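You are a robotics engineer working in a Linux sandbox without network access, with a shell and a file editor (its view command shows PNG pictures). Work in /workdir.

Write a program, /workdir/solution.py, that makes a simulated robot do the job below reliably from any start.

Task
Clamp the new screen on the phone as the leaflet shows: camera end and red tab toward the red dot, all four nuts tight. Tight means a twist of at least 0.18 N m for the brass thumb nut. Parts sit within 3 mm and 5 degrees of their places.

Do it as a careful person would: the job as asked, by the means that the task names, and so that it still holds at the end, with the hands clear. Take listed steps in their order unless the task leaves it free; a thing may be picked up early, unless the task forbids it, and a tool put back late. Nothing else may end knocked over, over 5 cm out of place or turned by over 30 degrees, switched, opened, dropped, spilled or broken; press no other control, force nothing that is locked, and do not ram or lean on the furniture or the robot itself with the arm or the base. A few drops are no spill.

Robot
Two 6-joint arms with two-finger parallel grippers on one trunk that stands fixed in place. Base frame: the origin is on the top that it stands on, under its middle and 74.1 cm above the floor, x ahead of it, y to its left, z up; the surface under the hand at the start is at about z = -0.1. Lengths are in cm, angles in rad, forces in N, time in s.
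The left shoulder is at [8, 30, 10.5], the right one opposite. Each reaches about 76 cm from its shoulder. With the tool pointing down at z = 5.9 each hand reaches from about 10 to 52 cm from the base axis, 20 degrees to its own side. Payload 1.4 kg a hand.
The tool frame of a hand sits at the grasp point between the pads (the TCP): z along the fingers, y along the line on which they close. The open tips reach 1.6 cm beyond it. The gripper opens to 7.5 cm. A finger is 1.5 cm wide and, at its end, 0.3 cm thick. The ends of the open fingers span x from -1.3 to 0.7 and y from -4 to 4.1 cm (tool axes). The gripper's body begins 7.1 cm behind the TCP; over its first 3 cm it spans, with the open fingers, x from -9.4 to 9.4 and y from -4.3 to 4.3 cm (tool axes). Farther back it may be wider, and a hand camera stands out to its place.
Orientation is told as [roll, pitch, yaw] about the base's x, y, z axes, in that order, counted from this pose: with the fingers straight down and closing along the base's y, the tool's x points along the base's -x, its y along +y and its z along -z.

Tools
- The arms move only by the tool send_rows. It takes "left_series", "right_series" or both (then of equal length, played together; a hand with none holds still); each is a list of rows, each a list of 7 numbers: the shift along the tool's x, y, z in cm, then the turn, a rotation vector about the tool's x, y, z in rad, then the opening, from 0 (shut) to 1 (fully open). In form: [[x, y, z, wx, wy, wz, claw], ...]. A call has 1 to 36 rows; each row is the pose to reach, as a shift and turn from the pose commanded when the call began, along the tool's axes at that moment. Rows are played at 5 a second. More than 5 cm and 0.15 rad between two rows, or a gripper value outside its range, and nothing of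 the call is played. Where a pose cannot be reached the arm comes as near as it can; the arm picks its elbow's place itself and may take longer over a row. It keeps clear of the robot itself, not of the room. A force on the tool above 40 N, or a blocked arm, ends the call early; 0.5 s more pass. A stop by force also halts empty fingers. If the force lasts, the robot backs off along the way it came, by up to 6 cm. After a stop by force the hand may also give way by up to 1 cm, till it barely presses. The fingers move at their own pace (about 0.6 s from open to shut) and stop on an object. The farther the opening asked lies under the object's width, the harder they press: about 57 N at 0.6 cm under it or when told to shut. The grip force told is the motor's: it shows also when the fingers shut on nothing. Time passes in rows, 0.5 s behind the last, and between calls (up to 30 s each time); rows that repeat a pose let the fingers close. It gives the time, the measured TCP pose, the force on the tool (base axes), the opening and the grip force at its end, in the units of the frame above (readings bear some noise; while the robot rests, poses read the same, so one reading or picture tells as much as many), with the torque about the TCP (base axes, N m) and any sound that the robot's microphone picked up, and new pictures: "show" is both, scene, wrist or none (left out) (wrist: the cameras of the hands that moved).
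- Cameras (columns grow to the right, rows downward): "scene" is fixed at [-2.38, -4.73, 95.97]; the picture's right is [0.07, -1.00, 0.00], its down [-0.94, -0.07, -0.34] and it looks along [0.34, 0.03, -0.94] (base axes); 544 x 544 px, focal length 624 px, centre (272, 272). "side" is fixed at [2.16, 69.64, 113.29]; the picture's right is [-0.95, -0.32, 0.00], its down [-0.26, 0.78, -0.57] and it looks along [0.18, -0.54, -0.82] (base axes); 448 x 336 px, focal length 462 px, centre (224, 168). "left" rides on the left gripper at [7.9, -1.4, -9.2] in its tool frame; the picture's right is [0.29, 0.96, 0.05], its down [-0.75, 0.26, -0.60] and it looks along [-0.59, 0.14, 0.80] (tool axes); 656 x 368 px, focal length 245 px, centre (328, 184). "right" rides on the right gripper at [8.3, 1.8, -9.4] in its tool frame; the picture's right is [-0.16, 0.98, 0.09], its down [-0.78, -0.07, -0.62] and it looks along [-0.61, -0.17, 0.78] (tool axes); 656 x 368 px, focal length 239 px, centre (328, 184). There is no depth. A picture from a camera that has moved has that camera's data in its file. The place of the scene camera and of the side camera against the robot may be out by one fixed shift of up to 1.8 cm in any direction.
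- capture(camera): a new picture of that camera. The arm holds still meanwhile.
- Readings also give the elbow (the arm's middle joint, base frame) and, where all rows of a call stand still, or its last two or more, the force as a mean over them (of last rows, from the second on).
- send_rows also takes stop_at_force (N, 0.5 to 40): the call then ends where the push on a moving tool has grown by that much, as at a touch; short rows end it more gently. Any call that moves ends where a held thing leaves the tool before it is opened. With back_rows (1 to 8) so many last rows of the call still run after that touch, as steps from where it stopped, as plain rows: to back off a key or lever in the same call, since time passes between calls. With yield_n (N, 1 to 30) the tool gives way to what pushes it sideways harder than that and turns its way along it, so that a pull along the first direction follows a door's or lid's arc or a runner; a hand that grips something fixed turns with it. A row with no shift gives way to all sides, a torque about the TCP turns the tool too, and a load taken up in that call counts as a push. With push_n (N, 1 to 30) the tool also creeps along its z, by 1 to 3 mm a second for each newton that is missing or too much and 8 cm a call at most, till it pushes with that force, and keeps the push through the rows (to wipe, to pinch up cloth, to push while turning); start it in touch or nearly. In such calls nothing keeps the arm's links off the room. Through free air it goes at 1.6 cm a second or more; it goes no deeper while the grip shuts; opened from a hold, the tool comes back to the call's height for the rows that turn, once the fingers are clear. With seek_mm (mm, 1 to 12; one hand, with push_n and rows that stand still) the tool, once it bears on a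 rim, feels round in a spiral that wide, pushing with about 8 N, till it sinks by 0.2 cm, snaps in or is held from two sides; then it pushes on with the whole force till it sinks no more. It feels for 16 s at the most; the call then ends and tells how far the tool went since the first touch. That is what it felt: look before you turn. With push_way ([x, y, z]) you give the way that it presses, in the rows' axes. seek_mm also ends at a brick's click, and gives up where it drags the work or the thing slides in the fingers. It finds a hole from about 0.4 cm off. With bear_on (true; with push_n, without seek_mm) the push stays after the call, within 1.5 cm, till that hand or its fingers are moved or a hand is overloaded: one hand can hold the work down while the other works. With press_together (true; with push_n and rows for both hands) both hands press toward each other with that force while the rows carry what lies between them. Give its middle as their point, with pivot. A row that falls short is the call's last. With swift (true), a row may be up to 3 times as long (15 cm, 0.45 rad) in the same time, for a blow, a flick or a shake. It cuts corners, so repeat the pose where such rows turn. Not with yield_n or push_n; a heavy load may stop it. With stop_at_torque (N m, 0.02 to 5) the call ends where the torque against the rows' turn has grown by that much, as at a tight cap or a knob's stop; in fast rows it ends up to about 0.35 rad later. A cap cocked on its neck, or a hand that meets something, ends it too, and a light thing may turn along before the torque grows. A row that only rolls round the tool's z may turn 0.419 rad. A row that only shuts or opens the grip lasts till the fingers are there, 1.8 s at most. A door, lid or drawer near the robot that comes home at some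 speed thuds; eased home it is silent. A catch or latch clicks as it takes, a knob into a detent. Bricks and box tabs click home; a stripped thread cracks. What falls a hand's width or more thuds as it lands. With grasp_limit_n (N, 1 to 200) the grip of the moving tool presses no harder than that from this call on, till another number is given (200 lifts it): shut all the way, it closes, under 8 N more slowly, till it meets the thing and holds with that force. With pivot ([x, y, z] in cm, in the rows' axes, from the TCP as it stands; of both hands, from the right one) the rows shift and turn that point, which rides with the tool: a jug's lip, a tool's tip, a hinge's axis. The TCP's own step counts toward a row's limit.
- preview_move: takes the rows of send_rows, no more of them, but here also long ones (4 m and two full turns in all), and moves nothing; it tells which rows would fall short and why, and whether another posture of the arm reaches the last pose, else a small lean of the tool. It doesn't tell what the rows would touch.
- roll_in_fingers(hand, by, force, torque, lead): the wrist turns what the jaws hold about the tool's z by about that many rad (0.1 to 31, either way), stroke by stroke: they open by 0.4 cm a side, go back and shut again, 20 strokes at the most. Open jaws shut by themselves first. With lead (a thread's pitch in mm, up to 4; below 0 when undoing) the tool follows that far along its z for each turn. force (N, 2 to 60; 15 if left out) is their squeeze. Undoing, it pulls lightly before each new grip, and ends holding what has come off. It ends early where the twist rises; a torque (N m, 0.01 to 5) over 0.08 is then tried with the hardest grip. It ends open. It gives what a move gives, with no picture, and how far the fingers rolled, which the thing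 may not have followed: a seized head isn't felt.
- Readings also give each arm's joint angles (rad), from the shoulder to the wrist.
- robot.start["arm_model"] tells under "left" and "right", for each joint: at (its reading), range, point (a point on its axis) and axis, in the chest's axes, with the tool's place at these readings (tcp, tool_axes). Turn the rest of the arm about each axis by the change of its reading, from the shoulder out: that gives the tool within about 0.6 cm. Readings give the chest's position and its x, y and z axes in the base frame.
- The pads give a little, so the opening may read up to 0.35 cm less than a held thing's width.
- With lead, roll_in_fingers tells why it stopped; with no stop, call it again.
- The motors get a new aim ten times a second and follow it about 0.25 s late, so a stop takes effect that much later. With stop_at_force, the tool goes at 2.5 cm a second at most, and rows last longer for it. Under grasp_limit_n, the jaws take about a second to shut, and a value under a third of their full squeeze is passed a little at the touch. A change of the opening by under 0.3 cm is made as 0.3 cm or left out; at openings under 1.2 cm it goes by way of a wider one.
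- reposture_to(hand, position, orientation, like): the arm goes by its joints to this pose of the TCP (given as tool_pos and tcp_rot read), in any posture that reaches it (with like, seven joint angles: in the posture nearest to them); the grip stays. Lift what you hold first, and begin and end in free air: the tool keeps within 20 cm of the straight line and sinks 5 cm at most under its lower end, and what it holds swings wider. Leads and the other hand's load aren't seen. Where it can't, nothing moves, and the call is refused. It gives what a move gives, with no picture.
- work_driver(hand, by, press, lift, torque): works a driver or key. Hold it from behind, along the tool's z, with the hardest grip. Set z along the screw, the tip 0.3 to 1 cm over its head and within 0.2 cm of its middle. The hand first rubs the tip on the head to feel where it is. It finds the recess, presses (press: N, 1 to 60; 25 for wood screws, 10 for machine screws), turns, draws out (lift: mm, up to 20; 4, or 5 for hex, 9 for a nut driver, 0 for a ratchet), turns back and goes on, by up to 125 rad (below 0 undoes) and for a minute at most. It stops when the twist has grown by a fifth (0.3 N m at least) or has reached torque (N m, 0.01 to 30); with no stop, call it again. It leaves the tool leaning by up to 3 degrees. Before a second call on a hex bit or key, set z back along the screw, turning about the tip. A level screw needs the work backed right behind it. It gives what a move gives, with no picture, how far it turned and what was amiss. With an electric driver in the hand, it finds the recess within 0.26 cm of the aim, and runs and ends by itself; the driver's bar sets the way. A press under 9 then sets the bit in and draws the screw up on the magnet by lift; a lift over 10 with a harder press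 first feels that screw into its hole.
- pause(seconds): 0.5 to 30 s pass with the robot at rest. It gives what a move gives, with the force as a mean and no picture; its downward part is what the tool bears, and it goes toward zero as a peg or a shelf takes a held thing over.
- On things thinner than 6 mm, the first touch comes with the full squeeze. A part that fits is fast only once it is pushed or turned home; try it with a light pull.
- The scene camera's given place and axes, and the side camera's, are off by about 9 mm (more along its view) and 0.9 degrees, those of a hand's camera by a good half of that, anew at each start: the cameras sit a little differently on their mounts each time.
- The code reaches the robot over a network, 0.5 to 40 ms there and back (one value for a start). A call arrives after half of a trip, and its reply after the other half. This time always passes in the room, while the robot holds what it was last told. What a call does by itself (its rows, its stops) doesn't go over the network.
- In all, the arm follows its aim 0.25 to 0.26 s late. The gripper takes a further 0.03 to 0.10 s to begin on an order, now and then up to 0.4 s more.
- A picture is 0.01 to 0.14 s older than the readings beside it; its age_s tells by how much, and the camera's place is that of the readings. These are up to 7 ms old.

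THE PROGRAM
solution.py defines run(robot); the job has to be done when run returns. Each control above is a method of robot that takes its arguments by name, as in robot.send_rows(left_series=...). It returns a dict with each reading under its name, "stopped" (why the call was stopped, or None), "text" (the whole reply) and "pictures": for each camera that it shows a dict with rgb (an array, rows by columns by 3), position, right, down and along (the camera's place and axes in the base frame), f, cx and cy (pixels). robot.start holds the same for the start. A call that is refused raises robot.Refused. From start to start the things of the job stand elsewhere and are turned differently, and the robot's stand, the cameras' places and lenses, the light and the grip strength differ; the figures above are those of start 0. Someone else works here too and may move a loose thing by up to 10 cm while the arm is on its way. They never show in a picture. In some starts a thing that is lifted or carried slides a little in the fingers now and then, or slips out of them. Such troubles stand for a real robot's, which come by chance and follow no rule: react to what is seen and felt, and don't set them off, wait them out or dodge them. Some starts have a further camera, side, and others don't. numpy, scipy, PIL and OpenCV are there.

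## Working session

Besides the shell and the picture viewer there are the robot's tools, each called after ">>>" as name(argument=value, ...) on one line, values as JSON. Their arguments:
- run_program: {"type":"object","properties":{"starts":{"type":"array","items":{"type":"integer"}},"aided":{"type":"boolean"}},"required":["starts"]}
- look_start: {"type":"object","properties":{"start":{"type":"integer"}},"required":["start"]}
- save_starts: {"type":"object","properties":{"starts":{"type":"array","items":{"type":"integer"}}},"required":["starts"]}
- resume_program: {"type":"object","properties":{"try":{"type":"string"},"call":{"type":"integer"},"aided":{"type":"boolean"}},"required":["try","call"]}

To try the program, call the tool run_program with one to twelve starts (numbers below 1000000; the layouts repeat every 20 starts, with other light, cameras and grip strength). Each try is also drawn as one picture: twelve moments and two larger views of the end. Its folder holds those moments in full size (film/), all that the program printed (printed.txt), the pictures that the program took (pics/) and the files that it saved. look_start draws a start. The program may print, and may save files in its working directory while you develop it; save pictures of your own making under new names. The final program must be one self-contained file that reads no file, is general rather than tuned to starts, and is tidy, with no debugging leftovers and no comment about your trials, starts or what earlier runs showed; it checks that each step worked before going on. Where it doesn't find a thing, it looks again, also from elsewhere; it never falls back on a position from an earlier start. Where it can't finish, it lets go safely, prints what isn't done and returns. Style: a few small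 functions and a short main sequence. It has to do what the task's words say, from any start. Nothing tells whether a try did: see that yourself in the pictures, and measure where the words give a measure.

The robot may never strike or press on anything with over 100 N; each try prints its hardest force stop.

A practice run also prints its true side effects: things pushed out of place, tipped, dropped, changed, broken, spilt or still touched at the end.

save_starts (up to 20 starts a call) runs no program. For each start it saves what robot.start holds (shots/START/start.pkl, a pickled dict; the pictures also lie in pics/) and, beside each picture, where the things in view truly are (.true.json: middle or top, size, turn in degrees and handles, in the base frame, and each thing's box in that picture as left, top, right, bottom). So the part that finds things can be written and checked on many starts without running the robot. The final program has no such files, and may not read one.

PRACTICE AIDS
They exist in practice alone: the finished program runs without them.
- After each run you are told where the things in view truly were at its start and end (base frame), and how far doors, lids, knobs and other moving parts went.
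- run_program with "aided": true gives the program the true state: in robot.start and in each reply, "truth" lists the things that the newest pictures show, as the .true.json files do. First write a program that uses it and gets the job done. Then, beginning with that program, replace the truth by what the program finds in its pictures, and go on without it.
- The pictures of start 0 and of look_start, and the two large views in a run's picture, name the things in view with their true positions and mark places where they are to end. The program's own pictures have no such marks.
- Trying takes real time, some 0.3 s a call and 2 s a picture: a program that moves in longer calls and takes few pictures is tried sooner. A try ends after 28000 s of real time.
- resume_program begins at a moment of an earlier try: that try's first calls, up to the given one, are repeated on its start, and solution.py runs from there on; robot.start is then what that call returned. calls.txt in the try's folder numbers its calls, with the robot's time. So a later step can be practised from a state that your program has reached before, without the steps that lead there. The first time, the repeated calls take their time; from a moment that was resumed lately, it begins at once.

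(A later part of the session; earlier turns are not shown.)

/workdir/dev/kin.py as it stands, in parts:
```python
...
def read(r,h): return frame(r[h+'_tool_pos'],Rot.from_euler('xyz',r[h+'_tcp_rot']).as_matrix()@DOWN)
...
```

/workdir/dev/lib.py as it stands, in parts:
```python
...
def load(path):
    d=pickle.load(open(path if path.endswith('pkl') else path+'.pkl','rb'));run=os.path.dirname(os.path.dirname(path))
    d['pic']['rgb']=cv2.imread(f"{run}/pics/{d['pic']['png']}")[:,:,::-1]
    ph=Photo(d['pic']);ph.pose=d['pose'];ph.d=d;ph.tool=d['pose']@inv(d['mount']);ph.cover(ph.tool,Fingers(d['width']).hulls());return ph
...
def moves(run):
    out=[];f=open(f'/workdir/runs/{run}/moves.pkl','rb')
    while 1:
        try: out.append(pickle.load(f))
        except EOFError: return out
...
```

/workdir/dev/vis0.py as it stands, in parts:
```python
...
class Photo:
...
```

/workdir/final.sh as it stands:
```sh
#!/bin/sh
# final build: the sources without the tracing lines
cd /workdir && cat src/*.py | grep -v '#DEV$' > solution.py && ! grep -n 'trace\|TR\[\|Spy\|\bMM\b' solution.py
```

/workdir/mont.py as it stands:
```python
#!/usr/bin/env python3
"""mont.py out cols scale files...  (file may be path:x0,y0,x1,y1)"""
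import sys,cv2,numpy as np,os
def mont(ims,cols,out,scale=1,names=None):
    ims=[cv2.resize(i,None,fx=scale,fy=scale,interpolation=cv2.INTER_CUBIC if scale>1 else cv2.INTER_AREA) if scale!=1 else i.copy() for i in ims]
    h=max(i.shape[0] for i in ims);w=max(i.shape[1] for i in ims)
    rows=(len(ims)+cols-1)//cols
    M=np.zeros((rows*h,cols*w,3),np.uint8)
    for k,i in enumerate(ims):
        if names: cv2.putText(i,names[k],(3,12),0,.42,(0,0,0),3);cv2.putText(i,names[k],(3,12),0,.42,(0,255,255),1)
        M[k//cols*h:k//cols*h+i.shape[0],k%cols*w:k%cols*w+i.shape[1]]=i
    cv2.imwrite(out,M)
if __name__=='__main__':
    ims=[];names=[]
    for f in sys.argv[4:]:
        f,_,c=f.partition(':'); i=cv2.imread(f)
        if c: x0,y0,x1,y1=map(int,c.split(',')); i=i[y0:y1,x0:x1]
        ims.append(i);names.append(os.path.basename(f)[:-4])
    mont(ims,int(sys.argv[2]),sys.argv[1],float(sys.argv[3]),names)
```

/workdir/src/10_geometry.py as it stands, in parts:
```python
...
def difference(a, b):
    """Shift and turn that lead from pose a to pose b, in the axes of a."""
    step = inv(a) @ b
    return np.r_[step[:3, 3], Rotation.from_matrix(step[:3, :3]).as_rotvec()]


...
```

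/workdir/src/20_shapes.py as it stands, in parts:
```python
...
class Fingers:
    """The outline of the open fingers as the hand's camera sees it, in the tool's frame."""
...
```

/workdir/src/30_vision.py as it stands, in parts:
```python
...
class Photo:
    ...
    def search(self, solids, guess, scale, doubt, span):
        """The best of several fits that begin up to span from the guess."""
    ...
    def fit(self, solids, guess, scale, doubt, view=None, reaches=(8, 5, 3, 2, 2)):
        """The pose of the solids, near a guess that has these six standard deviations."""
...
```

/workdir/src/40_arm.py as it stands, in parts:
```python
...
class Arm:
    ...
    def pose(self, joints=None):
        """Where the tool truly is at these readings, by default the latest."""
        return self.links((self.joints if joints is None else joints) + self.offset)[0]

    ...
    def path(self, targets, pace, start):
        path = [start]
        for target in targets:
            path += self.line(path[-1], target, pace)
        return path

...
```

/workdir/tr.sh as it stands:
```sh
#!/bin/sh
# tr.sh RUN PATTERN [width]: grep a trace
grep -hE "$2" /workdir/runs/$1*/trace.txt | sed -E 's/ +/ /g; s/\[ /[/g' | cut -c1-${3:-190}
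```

```bash
cd /workdir; ls runs/031_start70/dbg | head -60 | tr '\n' ' '; d=runs/031_start70/dbg; ./mont.py /tmp/m.png 2 0.6 $d/0056_l.jpg $d/0058_l.jpg $d/0104_l.jpg $d/0106_l.jpg $d/0110_l.jpg $d/0052_s.jpg
```

```text
0003_s.pkl 0004_s.pkl 0005_s.jpg 0005_s.pkl 0008_r.jpg 0008_r.pkl 0010_r.jpg 0010_r.pkl 0012_r.jpg 0012_r.pkl 0016_l.jpg 0016_l.pkl 0018_l.jpg 0018_l.pkl 0020_l.jpg 0020_l.pkl 0021_s.pkl 0024_r.jpg 0024_r.pkl 0026_r.jpg 0026_r.pkl 0032_r.jpg 0032_r.pkl 0034_r.jpg 0034_r.pkl 0036_r.jpg 0036_r.pkl 0051_r.jpg 0051_r.pkl 0052_s.pkl 0054_s.pkl 0056_l.jpg 0056_l.pkl 0058_l.jpg 0058_l.pkl 0060_s.pkl 0061_s.pkl 0063_l.jpg 0063_l.pkl 0065_l.jpg 0065_l.pkl 0069_l.jpg 0069_l.pkl 0081_s.pkl 0082_s.pkl 0084_l.jpg 0084_l.pkl 0086_l.jpg 0086_l.pkl 0090_l.jpg 0090_l.pkl 0101_s.pkl 0102_s.pkl 0104_l.jpg 0104_l.pkl 0106_l.jpg 0106_l.pkl 0110_l.jpg 0110_l.pkl 0122_s.pkl [ WARN:0@0.021] global loadsave.cpp:275 findDecoder imread_('runs/031_start70/dbg/0052_s.jpg'): can't open/read file: check file path/integrity
Traceback (most recent call last):
  File "/workdir/./mont.py", line 19, in <module>
    mont(ims,int(sys.argv[2]),sys.argv[1],float(sys.argv[3]),names)
    ~~~~^^^^^^^^^^^^^^^^^^^^^^^^^^^^^^^^^^^^^^^^^^^^^^^^^^^^^^^^^^^
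  File "/workdir/./mont.py", line 5, in mont
    ims=[cv2.resize(i,None,fx=scale,fy=scale,interpolation=cv2.INTER_CUBIC if scale>1 else cv2.INTER_AREA) if scale!=1 else i.copy() for i in ims]
         ~~~~~~~~~~^^^^^^^^^^^^^^^^^^^^^^^^^^^^^^^^^^^^^^^^^^^^^^^^^^^^^^^^^^^^^^^^^^^^^^^^^^^^^^^^^^^^^^^
cv2.error: OpenCV(4.12.0) /io/opencv/modules/imgproc/src/resize.cpp:4208: error: (-215:Assertion failed) !ssize.empty() in function 'resize'
```

View /tmp/m.png

```text
The path /tmp/m.png does not exist. Please provide a valid path.
```

```bash
cd /workdir; d=runs/031_start70/dbg; ./mont.py /tmp/m.png 2 0.6 $d/0056_l.jpg $d/0058_l.jpg $d/0104_l.jpg $d/0106_l.jpg $d/0110_l.jpg $d/0020_l.jpg;  ./tr.sh 031_start70 'survey|base ' | head -20
```

```text
[4 6s] sweep base [(0.93, [22.2, -5.5])]
[8 10s] base 0.871 534
[8 10s] survey miss [31.31 11.94 4.74 -32.72 52.67 26.94]
[10 13s] base 0.918 601
[10 13s] survey miss [1.92 -0.66 0.17 -1.48 2.3 -2.21]
[12 18s] base 0.943 558
[12 18s] survey miss [-0.54 -1.02 -0.11 2.53 5.95 -3.34]
[16 27s] base 0.861 571
[16 27s] survey miss [0.52 14.12 22.76 -41.96 37.35 -40.77]
[18 31s] base 0.84 581
[18 31s] survey miss [0.24 17.63 0.27 1.55 3. -0.61]
[20 36s] base 0.941 557
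[20 36s] survey miss [-29.01 5.1 -0.75 4.58 5.64 -0.94]
[20 36s] survey [-11.16 35.85 19.8 -14.93 40.2 35.44 -10. 0.24 3.65 51.84 -32.81 -9.5 ] [25.54 -3.57 1.67 -1.81] 1.057 [3.29 2.2 0.61] [([25.0, -4.6, 3.0], -104.0, 0)]
[34 61s] base 0.779 170
[34 61s] survey miss [-10.35 -14.86 1.88 1.65 -3.2 -3.24]
[36 63s] base 0.893 221
[36 63s] survey miss [0.49 -0.21 0.87 -1.41 1.97 -0.69]
[51 77s] base 0.874 348
[51 77s] survey miss [-0.86 0.95 0.43 0.65 0.46 -1.73]
```

View /tmp/m.png

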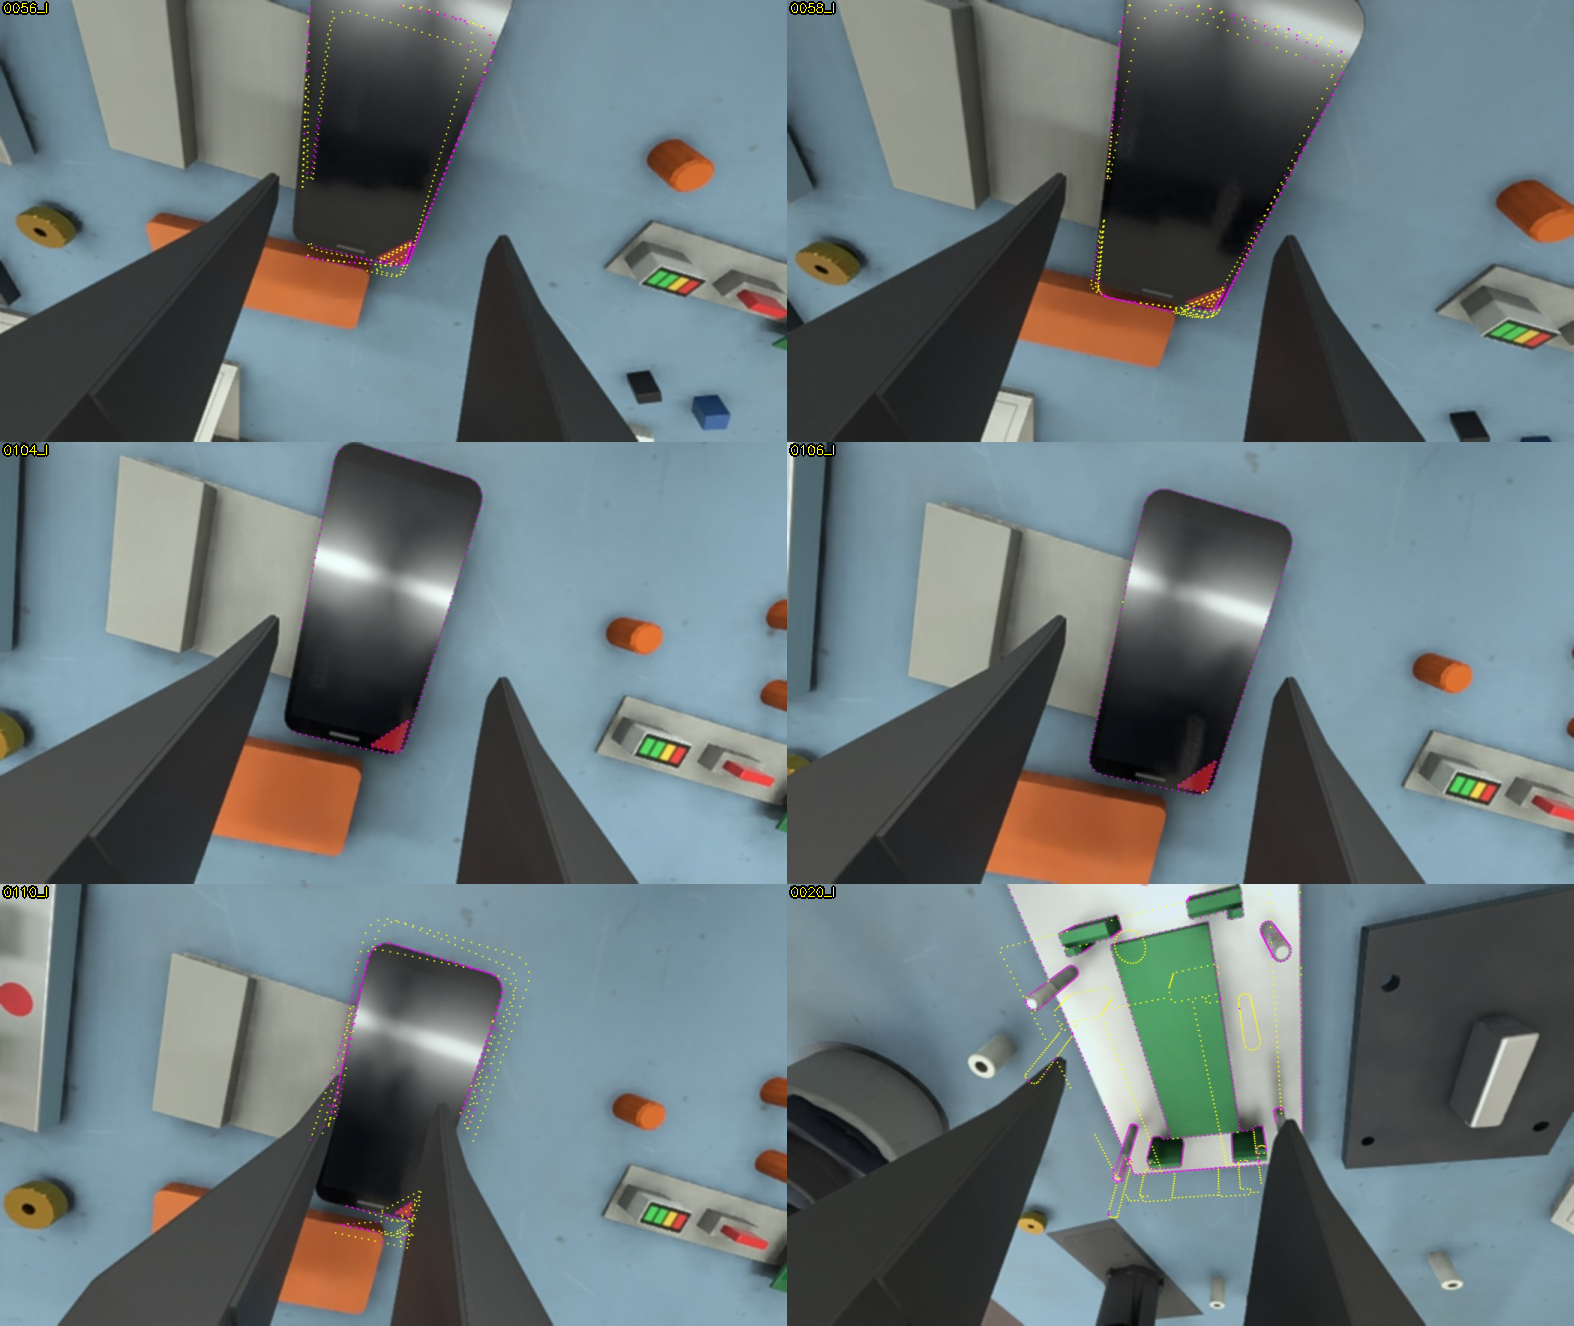

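```bash
cd /workdir && cat dev/lib.py; ls runs/031_start70/pics | head -30 | tr '\n' ' '; sed -n 1,22p runs/031_start70/calls.txt | cut -c1-150; ls dev
```

```text
import pickle,sys,glob,json,os,re
for f in sorted(glob.glob('/workdir/src/*.py')): exec(compile(open(f).read(),f,'exec'))
sys.path.append('/workdir');from mont import mont
np.set_printoptions(precision=3,suppress=True,linewidth=190)
def trace(*a): pass
def trace_fit(photo,at,met): photo.marks=getattr(photo,'marks',[])+[(at,met)]
def load(path):
    d=pickle.load(open(path if path.endswith('pkl') else path+'.pkl','rb'));run=os.path.dirname(os.path.dirname(path))
    d['pic']['rgb']=cv2.imread(f"{run}/pics/{d['pic']['png']}")[:,:,::-1]
    ph=Photo(d['pic']);ph.pose=d['pose'];ph.d=d;ph.tool=d['pose']@inv(d['mount']);ph.cover(ph.tool,Fingers(d['width']).hulls());return ph
def draw(ph,z=2,last=None):
    im=cv2.resize(np.clip(ph.rgb[:,:,::-1],0,255).astype(np.uint8),None,fx=z,fy=z,interpolation=cv2.INTER_CUBIC)
    for at,met in getattr(ph,'marks',[])[last:]:
        for p,g in zip(at,met): cv2.circle(im,tuple((np.clip((p+.5)*z-.5,-99,4000)*4).round().astype(int).tolist()),4,(255,0,255) if g else (0,255,255),-1,cv2.LINE_AA,2)
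    return im
def rect(ph,P,hx,hy,res,sc=1):
    x,y=np.meshgrid(np.arange(-hx,hx,res),-np.arange(-hy,hy,res))
    uv=ph.pixels(apply(inv(ph.pose)@P,np.stack([x,y,0*x],-1)*sc)).astype(np.float32)
    return np.clip(cv2.remap(ph.rgb,uv,None,cv2.INTER_CUBIC)[:,:,::-1],0,255).astype(np.uint8)
def moves(run):
    out=[];f=open(f'/workdir/runs/{run}/moves.pkl','rb')
    while 1:
        try: out.append(pickle.load(f))
        except EOFError: return out
def truth(i):
    out={}
    for c in ('scene','side','left','right'):
        T=json.load(open(f'/workdir/shots/{i}/pics/000_{c}.true.json'));T=T if isinstance(T,list) else T.get('things',T)
        for t in T:
            L=out.setdefault(t['name'].split()[-1] if 'leaflet' not in t['name'] or 'press' in t['name'] else 'other',[])
            if not any(t['centre']==u['centre'] for u in L): t['cam']=c;t['pose']=frame(t['centre'][:2]+[t['foot_top_z'][0]],np.radians(t['yaw'])*UP);L.append(t)
    return out
def start(i): return pickle.load(open(f'/workdir/shots/{i}/start.pkl','rb'))
def loads(path):
    d=pickle.load(open(path+'.pkl','rb'));run=os.path.dirname(os.path.dirname(path))
    d['pic']['rgb']=cv2.imread(f"{run}/pics/{d['pic']['png']}")[:,:,::-1]
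    ph=Photo(d['pic']);ph.pose=d['pose'];ph.d=d;ph.covered=np.unpackbits(d['covered'])[:544*544].reshape(544,544).copy();return ph
def outlined(ph,z=1):
    im=draw(ph,z);c=cv2.findContours(cv2.resize(ph.covered,None,fx=z,fy=z,interpolation=0),cv2.RETR_LIST,cv2.CHAIN_APPROX_SIMPLE)[0];cv2.drawContours(im,c,-1,(0,0,255),1);return im
000_left.json 000_left.png 000_right.json 000_right.png 000_scene.json 000_scene.png 000_side.json 000_side.png 004_scene.json 004_scene.png 005_scene.json 005_scene.png 006_scene.json 006_scene.png 007_right.json 007_right.png 009_right.json 009_right.png 012_right.json 012_right.png 014_right.json 014_right.png 015_left.json 015_left.png 020_left.json 020_left.png 022_left.json 022_left.png 025_left.json 025_left.png 1 3.6 s send_rows
2 5.5 s send_rows
3 5.6 s capture
4 6.0 s capture
5 6.6 s capture
6 6.7 s capture
7 9.9 s send_rows
8 9.9 s capture
9 13.3 s send_rows
10 13.3 s capture
11 18.2 s send_rows
12 18.2 s capture
13 18.3 s capture
14 22.0 s send_rows
15 27.2 s send_rows
16 27.2 s capture
17 30.6 s send_rows
18 30.6 s capture
19 35.6 s send_rows
20 35.6 s capture
21 35.9 s capture
22 44.0 s send_rows
ba.py
ba2.py
cams.pkl
dips.py
drops.py
e10.py
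e11.py
e12.py
e2.py
e3.py
e4.py
e5.py
e6.py
e7.py
e8.py
e9.py
f1.py
f2.py
f3.py
fing.pkl
flip.py
g1.py
g2.py
kin.py
kit.py
lib.py
nutset.py
p1.py
p2.py
res.py
skip.py
sleeves.py
slips.py
t1.py
t10.py
t11.py
t12.py
t13.py
t14.py
t15.py
t16.py
t17.py
t18.py
t19.py
t2.py
t3.py
t4.py
t5.py
t6.py
t7.py
t8.py
t9.py
trace.py
vis0.py
vis1.py
```

```bash
cd /workdir && cat > dev/cal.py <<'E'
exec(open('/workdir/dev/lib.py').read())
def calpics(run):
    out=[]
    for side in ('right','left'):
        f=sorted(glob.glob(f'{run}/pics/*_{side}.png'),key=lambda f:int(os.path.basename(f).split('_')[0]))
        if len(f)>1: out.append((side,f[1]))
    return out
if __name__=='__main__':
    print(open('runs/031_start70/pics/015_left.json').read())
    print(open('runs/031_start70/pics/000_left.json').read())
E
python3 dev/cal.py; ./mont.py /tmp/m.png 2 1.2 runs/031_start70/pics/015_left.png runs/031_start70/pics/000_left.png; ls shots; ls runs/031_start70
```

```text
{"position": [16.54, 41.54, 21.17], "right": [-0.913, 0.3978, -0.0909], "down": [0.2642, 0.7461, 0.6112], "along": [0.311, 0.5339, -0.7863], "f": 278.1, "cx": 328.0, "cy": 184.0, "age_s": 0.094}
{"position": [31.86, 28.35, 20.99], "right": [-0.2592, 0.9604, -0.1017], "down": [0.752, 0.2668, 0.6027], "along": [0.6061, 0.0798, -0.7914], "f": 278.1, "cx": 328.0, "cy": 184.0, "age_s": 0.078}
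0
1
10
11
12
13
14
15
16
17
18
19
2
20
21
22
23
24
25
26
27
28
29
3
30
31
32
33
34
35
36
37
38
39
4
5
6
7
8
9
calls.txt
dbg
film
film.png
moves.pkl
pics
printed.txt
solution.py
trace.txt
```

View /tmp/m.png

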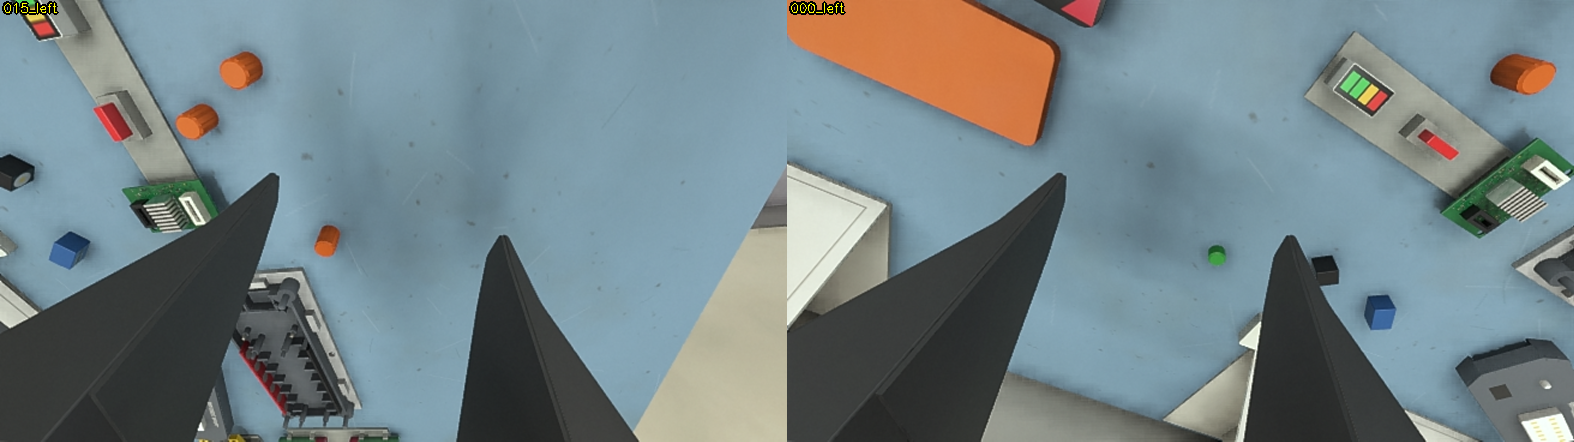

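```bash
cd /workdir && cat > dev/cal.py <<'E'
exec(open('/workdir/dev/lib.py').read())
def pic(f):
    d=json.load(open(f[:-3]+'json'));d['rgb']=cv2.imread(f)[:,:,::-1];return d
def cases(pattern):
    for run in sorted(glob.glob('/workdir/runs/'+pattern)):
        if not os.path.exists(run+'/moves.pkl'): continue
        M=moves(os.path.basename(run))
        for side in ('right','left'):
            f=sorted(glob.glob(f'{run}/pics/*_{side}.png'),key=lambda f:int(os.path.basename(f).split('_')[0]))
            D=sorted(glob.glob(f'{run}/dbg/*_{side[0]}.pkl'))
            if len(f)<5 or not D: continue
            tool=[m for m in M if m[1]==side][0][-1][0]
            d=pickle.load(open(D[0],'rb'))
            yield os.path.basename(run),side,f,inv(tool)@Photo(pic(f[1])).pose,d
if __name__=='__main__':
  for run,side,f,nominal,d in cases(sys.argv[1]):
    row=[]
    for g in f[:5]:
        ph=Photo(pic(g));fit=ph.search([Fingers(d['width'])],ph.pose@inv(nominal),1,[0.5]*3+[0.007]*3,1.2)
        m=inv(fit.pose)@ph.pose
        row.append(f"{fit.share:.2f}/{fit.count} {norm(difference(inv(d['mount']),inv(m))[:3])*10:4.1f}")
    print(run,side[0],(difference(inv(nominal),inv(d['mount']))*[10,10,10,1e3,1e3,1e3]).round(0),' | '.join(row))
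E
python3 dev/cal.py '0[23][891]_*'
```

```text
021_start0 r [  -3.   -1.    3.  -13.   -7. 1687.] 0.12/22  8.3 | 0.18/25 10.9 | 0.15/22 10.3 | 0.13/26  8.4 | 0.13/30 15.7
028_start62 r [ 5.  2. -6. -4.  1.  6.] 0.91/83  0.1 | 0.94/85  0.0 | 0.80/79  0.0 | 0.90/83  0.1 | 0.82/79  0.1
028_start62 l [-2.  2.  1. -0.  4.  1.] 0.94/83  0.0 | 0.96/86  0.0 | 0.91/83  0.1 | 0.84/79  0.0 | 0.85/81  0.1
028_start63 r [-4. -0. -1. -3. -1.  2.] 0.96/86  0.1 | 0.96/85  0.0 | 0.74/75  0.1 | 0.84/76  0.1 | 0.88/82  0.1
028_start63 l [ 5. -2. -0. -6. -7.  1.] 0.86/82  0.1 | 0.96/86  0.0 | 0.75/74  0.1 | 0.71/74  0.1 | 0.88/82  0.1
028_start65 r [ 2. -1. -6. -0. -4. -2.] 0.91/84  0.0 | 0.82/80  0.0 | 0.80/78  0.1 | 0.85/76  0.1 | 0.90/81  0.0
028_start65 l [-3. -3.  1.  5.  4.  1.] 0.82/79  0.1 | 0.91/83  0.0 | 0.80/79  0.1 | 0.94/85  0.1 | 0.91/82  0.2
028_start67 r [ 2. -0.  1. -5.  4.  4.] 0.96/86  0.1 | 0.96/86  0.0 | 0.91/84  0.1 | 0.84/77  0.1 | 0.81/80  0.1
028_start67 l [ 3.  0. -2. -3. -2.  2.] 0.96/86  0.0 | 0.96/85  0.0 | 0.96/86  0.0 | 0.92/81  0.0 | 0.91/81  0.1
028_start68 r [ 1. -6. -1.  2. -5.  4.] 0.86/82  0.1 | 0.96/86  0.0 | 0.87/79  0.1 | 0.96/86  0.1 | 0.76/71  0.3
028_start68 l [ 5.  5. -1.  2.  0. -2.] 0.94/85  0.0 | 0.86/78  0.0 | 0.93/82  0.1 | 0.90/82  0.0 | 0.96/86  0.1
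028_start71 r [ 6. -2. -5. -3. -4.  3.] 0.83/76  0.0 | 0.91/84  0.0 | 0.85/77  0.1 | 0.84/77  0.1 | 0.87/81  0.1
028_start71 l [ 2.  3. -1.  4. -0. -3.] 0.93/84  0.0 | 0.95/84  0.0 | 0.81/80  0.0 | 0.94/85  0.0 | 0.88/82  0.1
029_start44 r [ 2. -3.  5. -1.  0.  2.] 0.96/86  0.1 | 0.96/86  0.0 | 0.88/82  0.1 | 0.82/78  0.0 | 0.96/86  0.0
029_start44 l [-3.  6.  3. -5.  7.  3.] 0.83/81  0.0 | 0.96/85  0.0 | 0.90/83  0.2 | 0.84/78  0.1 | 0.95/84  0.1
029_start49 r [ 0. -2.  3. -6.  1.  6.] 0.96/86  0.5 | 0.84/79  0.0 | 0.90/83  0.4 | 0.95/84  0.5 | 0.85/78  0.2
029_start49 l [ 4.  4. -2.  2. -4.  3.] 0.96/86  0.1 | 0.94/85  0.1 | 0.91/81  0.1 | 0.70/73  0.1 | 0.94/84  0.0
029_start54 r [ 2. -0. -2.  5. -0. -4.] 0.92/84  0.1 | 0.86/82  0.0 | 0.90/82  0.1 | 0.80/75  0.2 | 0.95/84  0.1
029_start54 l [ 0.  3.  1. -5.  2.  4.] 0.94/85  0.1 | 0.90/82  0.0 | 0.88/80  0.2 | 0.93/85  0.1 | 0.90/83  0.1
029_start55 r [-6. -5.  4.  2. -1. -2.] 0.92/84  0.0 | 0.96/85  0.0 | 0.81/77  0.1 | 0.94/84  0.1 | 0.88/79  0.2
029_start55 l [ 2. -2. -5. 13. -0. -4.] 0.96/86  0.1 | 0.89/83  0.0 | 0.83/80  0.1 | 0.92/83  0.0 | 0.88/82  0.0
029_start56 r [-5.  4. -2. -2. -3.  6.] 0.96/86  0.1 | 0.95/85  0.1 | 0.89/80  0.1 | 0.96/85  0.1 | 0.78/72  0.1
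029_start56 l [ 6.  2. -5. 10. -2. -2.] 0.91/83  0.0 | 0.96/85  0.0 | 0.88/81  0.0 | 0.85/78  0.1 | 0.94/85  0.1
029_start58 r [-12.  -4.   9.  -7.   1.   6.] 0.96/86  0.0 | 0.67/75  0.1 | 0.68/69  0.2 | 0.94/83  0.1 | 0.83/76  0.1
029_start58 l [ 2. -4. -6. -0. -0.  5.] 0.93/83  0.1 | 0.96/85  0.1 | 0.86/77  0.1 | 0.68/69  0.4 | 0.96/86  0.1
029_start59 r [-5. -1.  5.  1. -7. -3.] 0.94/85  0.1 | 0.88/83  0.0 | 0.77/69  0.2 | 0.93/83  0.0 | 0.94/84  0.1
029_start59 l [-2.  2. -1. -0. -1. -1.] 0.94/85  0.1 | 0.96/86  0.0 | 0.82/74  0.1 | 0.59/61  0.2 | 0.94/84  0.1
029_start60 r [-1.  3. -2. -8. -0.  1.] 0.93/84  0.0 | 0.80/80  0.0 | 0.90/82  0.1 | 0.90/82  0.0 | 0.92/82  0.1
029_start60 l [ 4.  3.  0.  6.  0. -1.] 0.93/83  0.1 | 0.94/84  0.0 | 0.90/81  0.1 | 0.92/82  0.1 | 0.94/85  0.2
031_start61 r [-8. -7.  8. -4. -4.  1.] 0.94/85  0.1 | 0.57/67  0.0 | 0.93/84  0.1 | 0.96/86  0.1 | 0.76/69  0.2
031_start61 l [ 12.  -4. -13.  -1.  -3.  -0.] 0.25/42 18.7 | 0.94/85  0.0 | 0.18/43 14.4 | 0.77/73  0.1 | 0.94/85  0.1
031_start64 r [ 0. -4. -2. -8. -4.  7.] 0.96/86  0.1 | 0.88/83  0.0 | 0.77/76  0.1 | 0.91/84  0.0 | 0.89/82  0.1
031_start64 l [ 1.  1. -4. -3.  1.  6.] 0.75/78  0.1 | 0.96/86  0.1 | 0.93/84  0.3 | 0.74/74  0.2 | 0.89/82  0.2
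031_start66 r [-2.  6. -6. -3.  1.  2.] 0.96/86  0.1 | 0.88/83  0.0 | 0.85/77  0.2 | 0.83/80  0.2 | 0.95/84  0.1
031_start66 l [ 3. -1. -6. -4. -1.  6.] 0.86/82  0.1 | 0.96/85  0.0 | 0.78/76  0.2 | 0.91/81  0.1 | 0.94/85  0.1
031_start70 r [-4. -4. -0.  8. -2. -5.] 0.75/76  0.1 | 0.86/82  0.1 | 0.74/76  0.1 | 0.92/82  0.1 | 0.88/80  0.1
031_start70 l [-2.  6.  0. -1.  3.  2.] 0.93/82 25.4 | 0.18/30  0.2 | 0.88/81 25.3 | 0.88/80 25.4 | 0.35/43 15.9
031_start72 r [ 4. -5. -5. -3. -9.  3.] 0.96/86  0.1 | 0.94/84  0.1 | 0.96/86  0.1 | 0.96/86  0.1 | 0.91/82  0.1
031_start72 l [-7.  1.  7. -7.  2.  3.] 0.89/83  0.0 | 0.93/84  0.0 | 0.96/86  0.1 | 0.88/80  0.2 | 0.87/79  0.1
031_start73 r [ 1. -2. -2.  0. -4. -2.] 0.94/85  0.1 | 0.88/83  0.0 | 0.86/79  0.2 | 0.86/81  0.1 | 0.88/82  0.0
031_start73 l [ 2.  1. -4. -8. -1.  8.] 0.96/86  0.2 | 0.71/77  0.1 | 0.86/82  0.2 | 0.93/85  0.2 | 0.84/78  0.2
031_start76 r [ 1. -2. -6.  1. -7.  0.] 0.96/86  0.1 | 0.96/86  0.1 | 0.74/70  0.5 | 0.90/81  0.2 | 0.79/74  0.2
031_start76 l [-0.  6. -5.  3. -1. -2.] 0.81/80  0.1 | 0.95/84  0.0 | 0.79/74  0.1 | 0.81/76  0.1 | 0.94/85  0.0
031_start77 r [  1.  -0.  -3.   5. -11.  -0.] 0.86/82  0.0 | 0.96/86  0.0 | 0.90/83  0.1 | 0.73/70  0.0 | 0.92/83  0.0
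031_start77 l [-4. -4.  2.  8. -3. -2.] 0.96/86  0.1 | 0.94/83  0.0 | 0.91/84  0.1 | 0.82/81  0.1 | 0.74/75  0.2
031_start80 r [ 7. -3. -4. -7. -4.  2.] 0.94/85  0.1 | 0.88/83  0.1 | 0.91/84  0.1 | 0.86/77  0.1 | 0.87/78  0.2
031_start80 l [ 2.  2. -8.  2. -3.  3.] 0.73/76  0.1 | 0.79/80  0.1 | 0.95/84  0.1 | 0.93/83  0.1 | 0.92/82  0.1
031_start82 r [-1. -8.  3.  1. -6.  1.] 0.96/86  0.1 | 0.96/86  0.0 | 0.92/84  0.2 | 0.81/78  0.1 | 0.92/83  0.1
031_start82 l [ 3. -5.  1. -6. -5.  5.] 0.93/83  0.1 | 0.96/86  0.0 | 0.92/83  0.2 | 0.91/83  0.1 | 0.85/80  0.2
031_start83 r [ 5.  2. -7. -5. -9.  5.] 0.94/85  0.1 | 0.96/86  0.0 | 0.69/72  0.1 | 0.83/76  0.1 | 0.93/83  0.1
031_start83 l [ 0. -2. -0. -2.  2.  1.] 0.89/83  0.0 | 0.96/86  0.0 | 0.78/76  0.1 | 0.60/70  0.1 | 0.85/81  0.2
031_start88 r [-9. -2.  4.  4. -3. -3.] 0.91/83  0.0 | 0.96/86  0.0 | 0.77/74  0.1 | 0.91/83  0.1 | 0.76/72  0.1
031_start88 l [ 9. -1. -3.  4.  4. -1.] 0.96/86  0.0 | 0.96/85  0.0 | 0.90/81  0.1 | 0.92/83  0.0 | 0.96/85  0.1
```

```bash
cd /workdir && for s in 82 66; do echo == $s; ./tr.sh 031_start$s 'PLAN sl|see sl|DIP|sink|SHAKE|SEATED sl|TROUBLE' 200 | sed -n 7,50p | head -42; done; grep -c SHAKE runs/031*/trace.txt
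```

```text
== 82
[94 132s] PLAN sleeve 0.372 left 0 ([22.3, -3.4], 37, -0.1) ([17.3, 7.2], 25, 1.6) (-5.029, -4.623, 0)
[96 136s] see sleeve 0.874 83 [0.87, 0.51] [0.56 -4.75 4.84 3.87 -0.87 0. ] [([22.3, -3.2, 0.6], -42.0, 0)]
[98 138s] see sleeve 0.949 86 [0.95, 0.52] [-0.37 -0.92 0.91 -2.35 -7.13 0. ] [([22.3, -3.2, 0.6], -42.0, 0)]
[120 162s] DIP [-0.1 0.2 -2.42 5.4 6.19 -0.42]
[126 168s] sink 1.198 2.917
[132 176s] SHAKE 0.9
[135 178s] SEATED sleeve 0.737 74 [-0.45 0.57 0.37] 0.006 [([17.6, 7.5, 2.1], 68.0, 0)]
[136 178s] PLAN sleeve 0.599 right 0 ([26.8, -15.9], 25, 0.2) ([28.2, 8.2], 44, 1.4) (5.029, -4.623, 0)
[139 187s] see sleeve 0.943 86 [0.94, 0.39] [-10.3 1.25 -0.43 -7.22 9.77 0. ] [([26.7, -15.9, 0.6], -115.0, 0)]
[141 189s] see sleeve 0.907 84 [0.91, 0.4] [-0.05 -0.22 0.12 -6.58 7.81 0. ] [([26.7, -15.9, 0.6], -115.0, 0)]
[161 211s] DIP [0.77 0.37 -0.33 -1.79 -12.66 -8.88]
[167 217s] sink 1.12 2.91
[173 225s] SHAKE 0.83
[176 228s] SEATED sleeve 0.596 69 [0.71 0.16 -0.61] 0.0 [([28.5, 8.5, 2.1], -17.0, 0)]
[177 228s] PLAN sleeve 0.953 right 0 ([39.3, -21.1], 34, 0.1) ([16.5, 17.1], 48, 1.9) (-5.029, 4.623, 0)
[179 233s] see sleeve 0.971 87 [0.97, 0.46] [-13.09 -6.11 -1.99 -11.91 12.1 0. ] [([39.1, -21.2, 0.6], -179.0, 0)]
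[181 235s] see sleeve 0.86 82 [0.86, 0.5] [0.58 0.4 -0.89 -9.67 11.05 -0. ] [([39.1, -21.2, 0.6], -179.0, 0)]
[203 261s] DIP [0.81 -0.71 4.32 -19.04 -2.95 30.31]
[208 266s] sink -0.455 2.914
[211 269s] SEATED sleeve 0.26 25 [-2.46 0.26 15.3 ] 0.01 [([16.7, 17.3, 2.1], -8.0, 0)]
[211 269s] TROUBLE the sleeve does not lie in its seat 
[214 279s] PLAN sleeve 0.456 left 0 ([30.7, -0.6], 39, 0.1) ([27.2, 18.0], 24, 1.4) (5.029, 4.623, 0)
[216 285s] see sleeve 0.971 87 [0.97, 0.46] [0.38 -6.08 2.95 2.7 1.71 0. ] [([30.8, -0.5, 0.6], 125.0, 0)]
[218 288s] see sleeve 0.836 81 [0.84, 0.39] [-0.58 -0.45 0.56 -0.01 -0.33 0. ] [([30.8, -0.5, 0.6], 125.0, 0)]
[239 311s] DIP [-0.79 0.94 -4.67 10. 17.87 -33.5 ]
[244 316s] sink 1.258 2.914
[250 324s] SHAKE 1.08
[253 326s] SEATED sleeve 0.479 51 [0.06 -0.28 0.7 ] 0.008 [([27.5, 18.4, 2.1], -129.0, 0)]
[254 326s] PLAN sleeve 0.739 left 0 ([16.2, 17.1], 16, 0.2) ([16.5, 17.2], 17, -1.4) (-5.029, 4.623, 0)
[256 331s] see sleeve 0.327 38 [0.22, 0.33] [-19.87 -7.06 -1.42 0.69 -1.61 1875.66] [([16.7, 17.3, 2.1], -8.0, 0)]
[256 331s] TROUBLE the sleeve is not where it was 
[269 356s] TROUBLE the lying sleeve is not where it was 
[338 486s] TROUBLE the lying sleeve is not where it was 
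[407 613s] TROUBLE the lying sleeve is not where it was 
[428 653s] TROUBLE the lying sleeve is not where it was 
[497 782s] TROUBLE the lying sleeve is not where it was 
[563 905s] TROUBLE no sleeve is to be seen 
[576 927s] TROUBLE the lying sleeve is not where it was 
[597 969s] TROUBLE the lying sleeve is not where it was 
[658 1091s] PLAN sleeve 2.651 right 0 ([19.9, -55.4], 29, -0.1) ([16.5, 17.2], 48, -1.7) (-5.029, 4.623, 0)
[660 1094s] see sleeve 0.426 51 [0.26, 0.43] [18.06 -9.82 0.52 19.7 7.38 -2047.09] [([17.6, 7.5, 2.1], 68.0, 0)]
[660 1094s] TROUBLE the sleeve is not where it was 
== 66
[113 155s] PLAN sleeve 0.843 right 0 ([23.4, -18.6], 21, -1.0) ([21.9, -1.2], 33, 1.4) (5.029, -4.623, 0)
[116 164s] see sleeve 0.833 80 [0.83, 0.5] [1.66 1.15 -2.02 -2.64 0.46 -0. ] [([23.9, -18.7, 0.7], -136.0, 0)]
[118 166s] see sleeve 0.801 78 [0.8, 0.57] [-0.42 -0.8 -0.13 -2.74 -1.75 0. ] [([23.9, -18.7, 0.7], -136.0, 0)]
[139 191s] DIP [-0.74 0.69 -3.37 8.31 5.47 -51.28]
[144 196s] sink 1.231 2.848
[150 204s] SHAKE 0.88
[153 207s] SEATED sleeve 0.399 40 [0.02 0.09 0.1 ] 0.002 [([22.0, -1.2, 2.2], 29.0, 0)]
[154 207s] PLAN sleeve 0.587 right 0 ([25.7, -11.6], 27, -0.8) ([31.4, -3.9], 36, -1.5) (5.029, 4.623, 0)
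[156 213s] see sleeve 0.972 87 [0.97, 0.58] [2.06 0.25 -1.3 1.86 0.41 -0. ] [([26.0, -11.7, 0.7], -13.0, 0)]
[158 215s] see sleeve 0.954 86 [0.95, 0.46] [-0.85 -1.01 0.36 5.01 0.46 -0. ] [([26.0, -11.7, 0.7], -13.0, 0)]
[185 242s] DIP [-0.97 -0.31 -1.31 1.87 1.98 45.34]
[190 247s] sink 1.178 2.847
[196 256s] SHAKE 0.97
[199 258s] SEATED sleeve 0.49 46 [0.39 -0.36 -0.88] 0.007 [([31.3, -4.1, 2.2], -66.0, 0)]
[202 262s] PLAN sleeve 13.698 right 0.68 ([54.8, -25.9], 49, 1.1) ([10.0, -3.0], 27, -0.3) None
[204 286s] see sleeve 0.801 78 [0.8, 0.37] [10.92 -2.19 0.92 -11.99 -2.72 -0. ] [([55.3, -25.1, 0.7], -69.0, 0)]
[206 288s] see sleeve 0.806 75 [0.81, 0.36] [0.48 1.43 -0.41 -5.87 -0.12 -0. ] [([55.3, -25.1, 0.7], -69.0, 0)]
[226 315s] PLAN sleeve 0.191 left 0 ([10.1, -2.3], 33, 0.3) ([25.0, 9.1], 28, -1.4) (-5.029, -4.623, 0)
[229 326s] see sleeve 0.421 39 [0.0, 0.42] [8.34 50.41 1.26 0.65 1.03 2983.85] [([8.4, -7.8, 0.7], -68.0, 0)]
[229 326s] TROUBLE the sleeve is not where it was 
[231 332s] PLAN sleeve 0.703 left 0 ([9.9, -12.5], 43, 0.7) ([25.0, 9.1], 28, -1.4) (-5.029, -4.623, 0)
[233 339s] see sleeve 0.953 85 [0.95, 0.53] [9.73 -3.72 5.08 -5.71 -3.77 -0. ] [([10.3, -13.0, 0.7], 29.0, 0)]
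[235 341s] see sleeve 0.845 81 [0.85, 0.53] [-0.21 0.61 -0.09 -6.74 -1.86 0. ] [([10.3, -13.0, 0.7], 29.0, 0)]
[253 361s] DIP [-0.49 -0.44 -5.52 -12.42 3.29 1.57]
[258 366s] sink 1.114 2.849
[264 373s] SHAKE 1.01
[267 376s] SEATED sleeve 0.178 23 [-0.1 -0.02 -1.3 ] 0.003 [([25.1, 9.0, 2.2], -55.0, 0)]
[267 376s] TROUBLE the sleeve does not lie in its seat 
[269 383s] PLAN sleeve 0.076 left 0 ([24.8, 9.2], 28, 0.2) ([24.9, 9.2], 28, 1.3) (-5.029, -4.623, 0)
[271 388s] see sleeve 0.556 64 [0.56, 0.41] [-0.4 0.05 0.89 -1.02 -0.8 -0. ] [([25.1, 9.0, 2.2], -55.0, 0)]
[271 388s] TROUBLE the sleeve is not where it was 
[273 393s] PLAN sleeve 0.887 right 0 ([7.6, -8.9], 21, -0.3) ([24.9, 9.2], 43, -1.4) (-5.029, -4.623, 0)
[275 398s] see sleeve 0.946 86 [0.95, 0.51] [-1.79 -3.24 1.13 4.32 -0.16 0. ] [([7.9, -9.5, 0.7], -70.0, 0)]
[277 400s] see sleeve 0.855 78 [0.86, 0.5] [-2.24 -0.31 0.71 -0.57 -6.01 0. ] [([7.9, -9.5, 0.7], -70.0, 0)]
[295 419s] DIP [-0.21 -0.74 -2.28 -10.49 -0.23 15.37]
[301 425s] sink 1.16 2.853
[307 433s] SHAKE 1.44
[313 442s] SHAKE 1.44
[319 452s] SHAKE 1.44
[325 462s] SHAKE 1.44
[331 470s] SHAKE 1.44
[337 478s] SHAKE 1.44
runs/031_start61/trace.txt:2
runs/031_start64/trace.txt:3
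runs/031_start66/trace.txt:9
runs/031_start70/trace.txt:0
runs/031_start72/trace.txt:4
runs/031_start73/trace.txt:4
runs/031_start76/trace.txt:3
runs/031_start77/trace.txt:0
runs/031_start80/trace.txt:4
runs/031_start82/trace.txt:3
runs/031_start83/trace.txt:0
runs/031_start88/trace.txt:2
```

```bash
cd /workdir && ./mont.py /tmp/m.png 2 0.6 runs/031_start82/dbg/0211_r.jpg runs/031_start66/dbg/0267_l.jpg runs/031_start82/dbg/0256_l.jpg runs/031_start66/dbg/0271_l.jpg; grep -h 'SEATED sleeve' runs/02[6-9]*/trace.txt runs/031*/trace.txt | awk '{print $5}' | sort -n | head -30 | tr '\n' ' '; grep -h 'SEATED sleeve' runs/02[6-9]*/trace.txt runs/031*/trace.txt | wc -l;  ./tr.sh 031_start66 '.' 170 | awk -F'[[ ]' '$2>=206 && $2<=229'
```

```text
0.142 0.145 0.157 0.169 0.178 0.244 0.244 0.248 0.251 0.26 0.27 0.277 0.291 0.309 0.318 0.321 0.322 0.325 0.327 0.34 0.351 0.364 0.365 0.371 0.372 0.376 0.385 0.388 0.399 0.41 159
[206 288s] see sleeve 0.806 75 [0.81, 0.36] [0.48 1.43 -0.41 -5.87 -0.12 -0. ] [([55.3, -25.1, 0.7], -69.0, 0)]
[207 290s] mv r [55.14 -25.54 1.94] lag [8 31 7 -8 -22 16] F [-1.2, -1.0, 2.8] w 3.17 0.0 
[208 291s] mv r [55.03 -25.46 1.48] lag [8 26 15 -20 17 21] F [-0.1, -0.7, 2.6] w 3.17 0.0 
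[209 292s] mv r [54.94 -25.52 0.95] lag [8 25 13 -23 16 13] F [0.3, -1.3, 3.8] w 3.17 0.0 
[210 293s] mv r [54.9 -25.56 0.92] lag [9 30 24 -45 -13 -16] F [0.4, -2.5, 5.5] w 3.16 0.1 
[211 294s] mv r [54.89 -25.56 0.93] lag [8 35 32 -47 -17 -24] F [1.2, -3.3, 8.5] w 3.16 0.2 
[211 294s] bench -0.035 0.015
[213 296s] mv r [54.9 -25.42 1.39] lag [8 -26 -23 19 -20 -20] F [-0.4, -0.3, -1.4] w 3.17 0.1 
[214 297s] mv r [55.16 -25.39 2.06] lag [6 -38 -3 -1 -24 -16] F [-0.7, 0.6, -2.7] w 3.17 0.0 
[214 297s] down [-0.47 -0.31 -0.98 9.11 -8. -1.2 ]
[215 299s] mv r [55.13 -25.38 2.11] lag [7 -13 -4 -2 -8 -8] F [3.0, -0.9, -0.1] w 1.53 20.7 
[216 300s] mv r [54.97 -25.38 3.94] lag [1 -36 -19 19 1 1] F [-0.2, 0.6, -2.2] w 1.53 21.0 
[217 300s] held 0.523 31 [-0.65 -0.03 -0. -0.08 -0.2 0. ] 1.444 [([55.0, -25.1, 2.6], -69.0, 2)]
[217 300s] detour -0.27 0.64 [array([33.88, -27.37, 10.23])]
[218 307s] mv r [9.46 -3.82 3.71] lag [-7 13 11 -28 9 3] F [0.3, 0.2, 3.3] w 1.53 21.5 
[219 308s] mv r [9.68 -3.38 3.42] lag [-12 11 19 -29 11 10] F [-1.1, -0.3, 2.4] w 1.53 21.0 
[220 309s] mv r [9.93 -3.68 2.82] lag [-6 13 14 -23 14 12] F [-1.2, -0.3, 2.0] w 1.53 21.4 
[221 310s] mv r [9.83 -3.46 2.4 ] lag [2 8 18 -26 6 11] F [0.1, -0.4, 2.1] w 1.53 21.6 
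[222 311s] mv r [9.86 -3.04 2.35] lag [-9 14 25 -12 -16 -11] F [-0.8, -0.5, 4.6] w 1.53 21.0 
[223 312s] mv r [9.89 -2.89 2.4 ] lag [-8 14 29 28 -17 -12] F [-2.1, 0.0, 6.2] w 1.53 20.7 
[223 312s] laid 0.272
[224 313s] mv r [9.8 -3.57 1.66] lag [-8 7 -5 3 -10 -10] F [0.2, -2.1, 0.6] w 2.54 0.0 
[225 315s] mv r [9.92 -3.58 5.49] lag [6 -13 -21 26 4 4] F [0.4, 0.6, -2.7] w 2.54 0.1 
[225 315s] ===== bring sleeve
[226 315s] sweep sleeve []
[226 315s] sweep plate [(0.88, [44.3, 1.6])]
[226 315s] sweep nut [(1.0, [20.8, -15.9]), (1.0, [12.1, 8.5]), (1.0, [27.0, -23.1]), (0.99, [15.2, -0.3])]
[226 315s] direct 0.191 7.191
[226 315s] PLAN sleeve 0.191 left 0 ([10.1, -2.3], 33, 0.3) ([25.0, 9.1], 28, -1.4) (-5.029, -4.623, 0)
[226 315s] detour -1.131 1.5 [array([28.92, -13.92, 10.23])]
[227 320s] mv r [30.36 -35.14 11.8 ] lag [0 2 -10 6 -13 -6] F [-2.2, 1.5, -1.1] w 2.54 0.0 
[227 320s] detour -0.824 1.5 [array([32.98, 22.52, 10.23])]
[228 326s] mv l [9.91 -2.25 6.99] lag [1 13 17 -22 14 6] F [0.4, -1.5, 1.4] w 3.06 0.2 
[229 326s] see sleeve 0.421 39 [0.0, 0.42] [8.34 50.41 1.26 0.65 1.03 2983.85] [([8.4, -7.8, 0.7], -68.0, 0)]
[229 326s] TROUBLE the sleeve is not where it was 
[229 326s] detour -0.851 1.5 [array([32.95, 22.39, 10.23])]
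```

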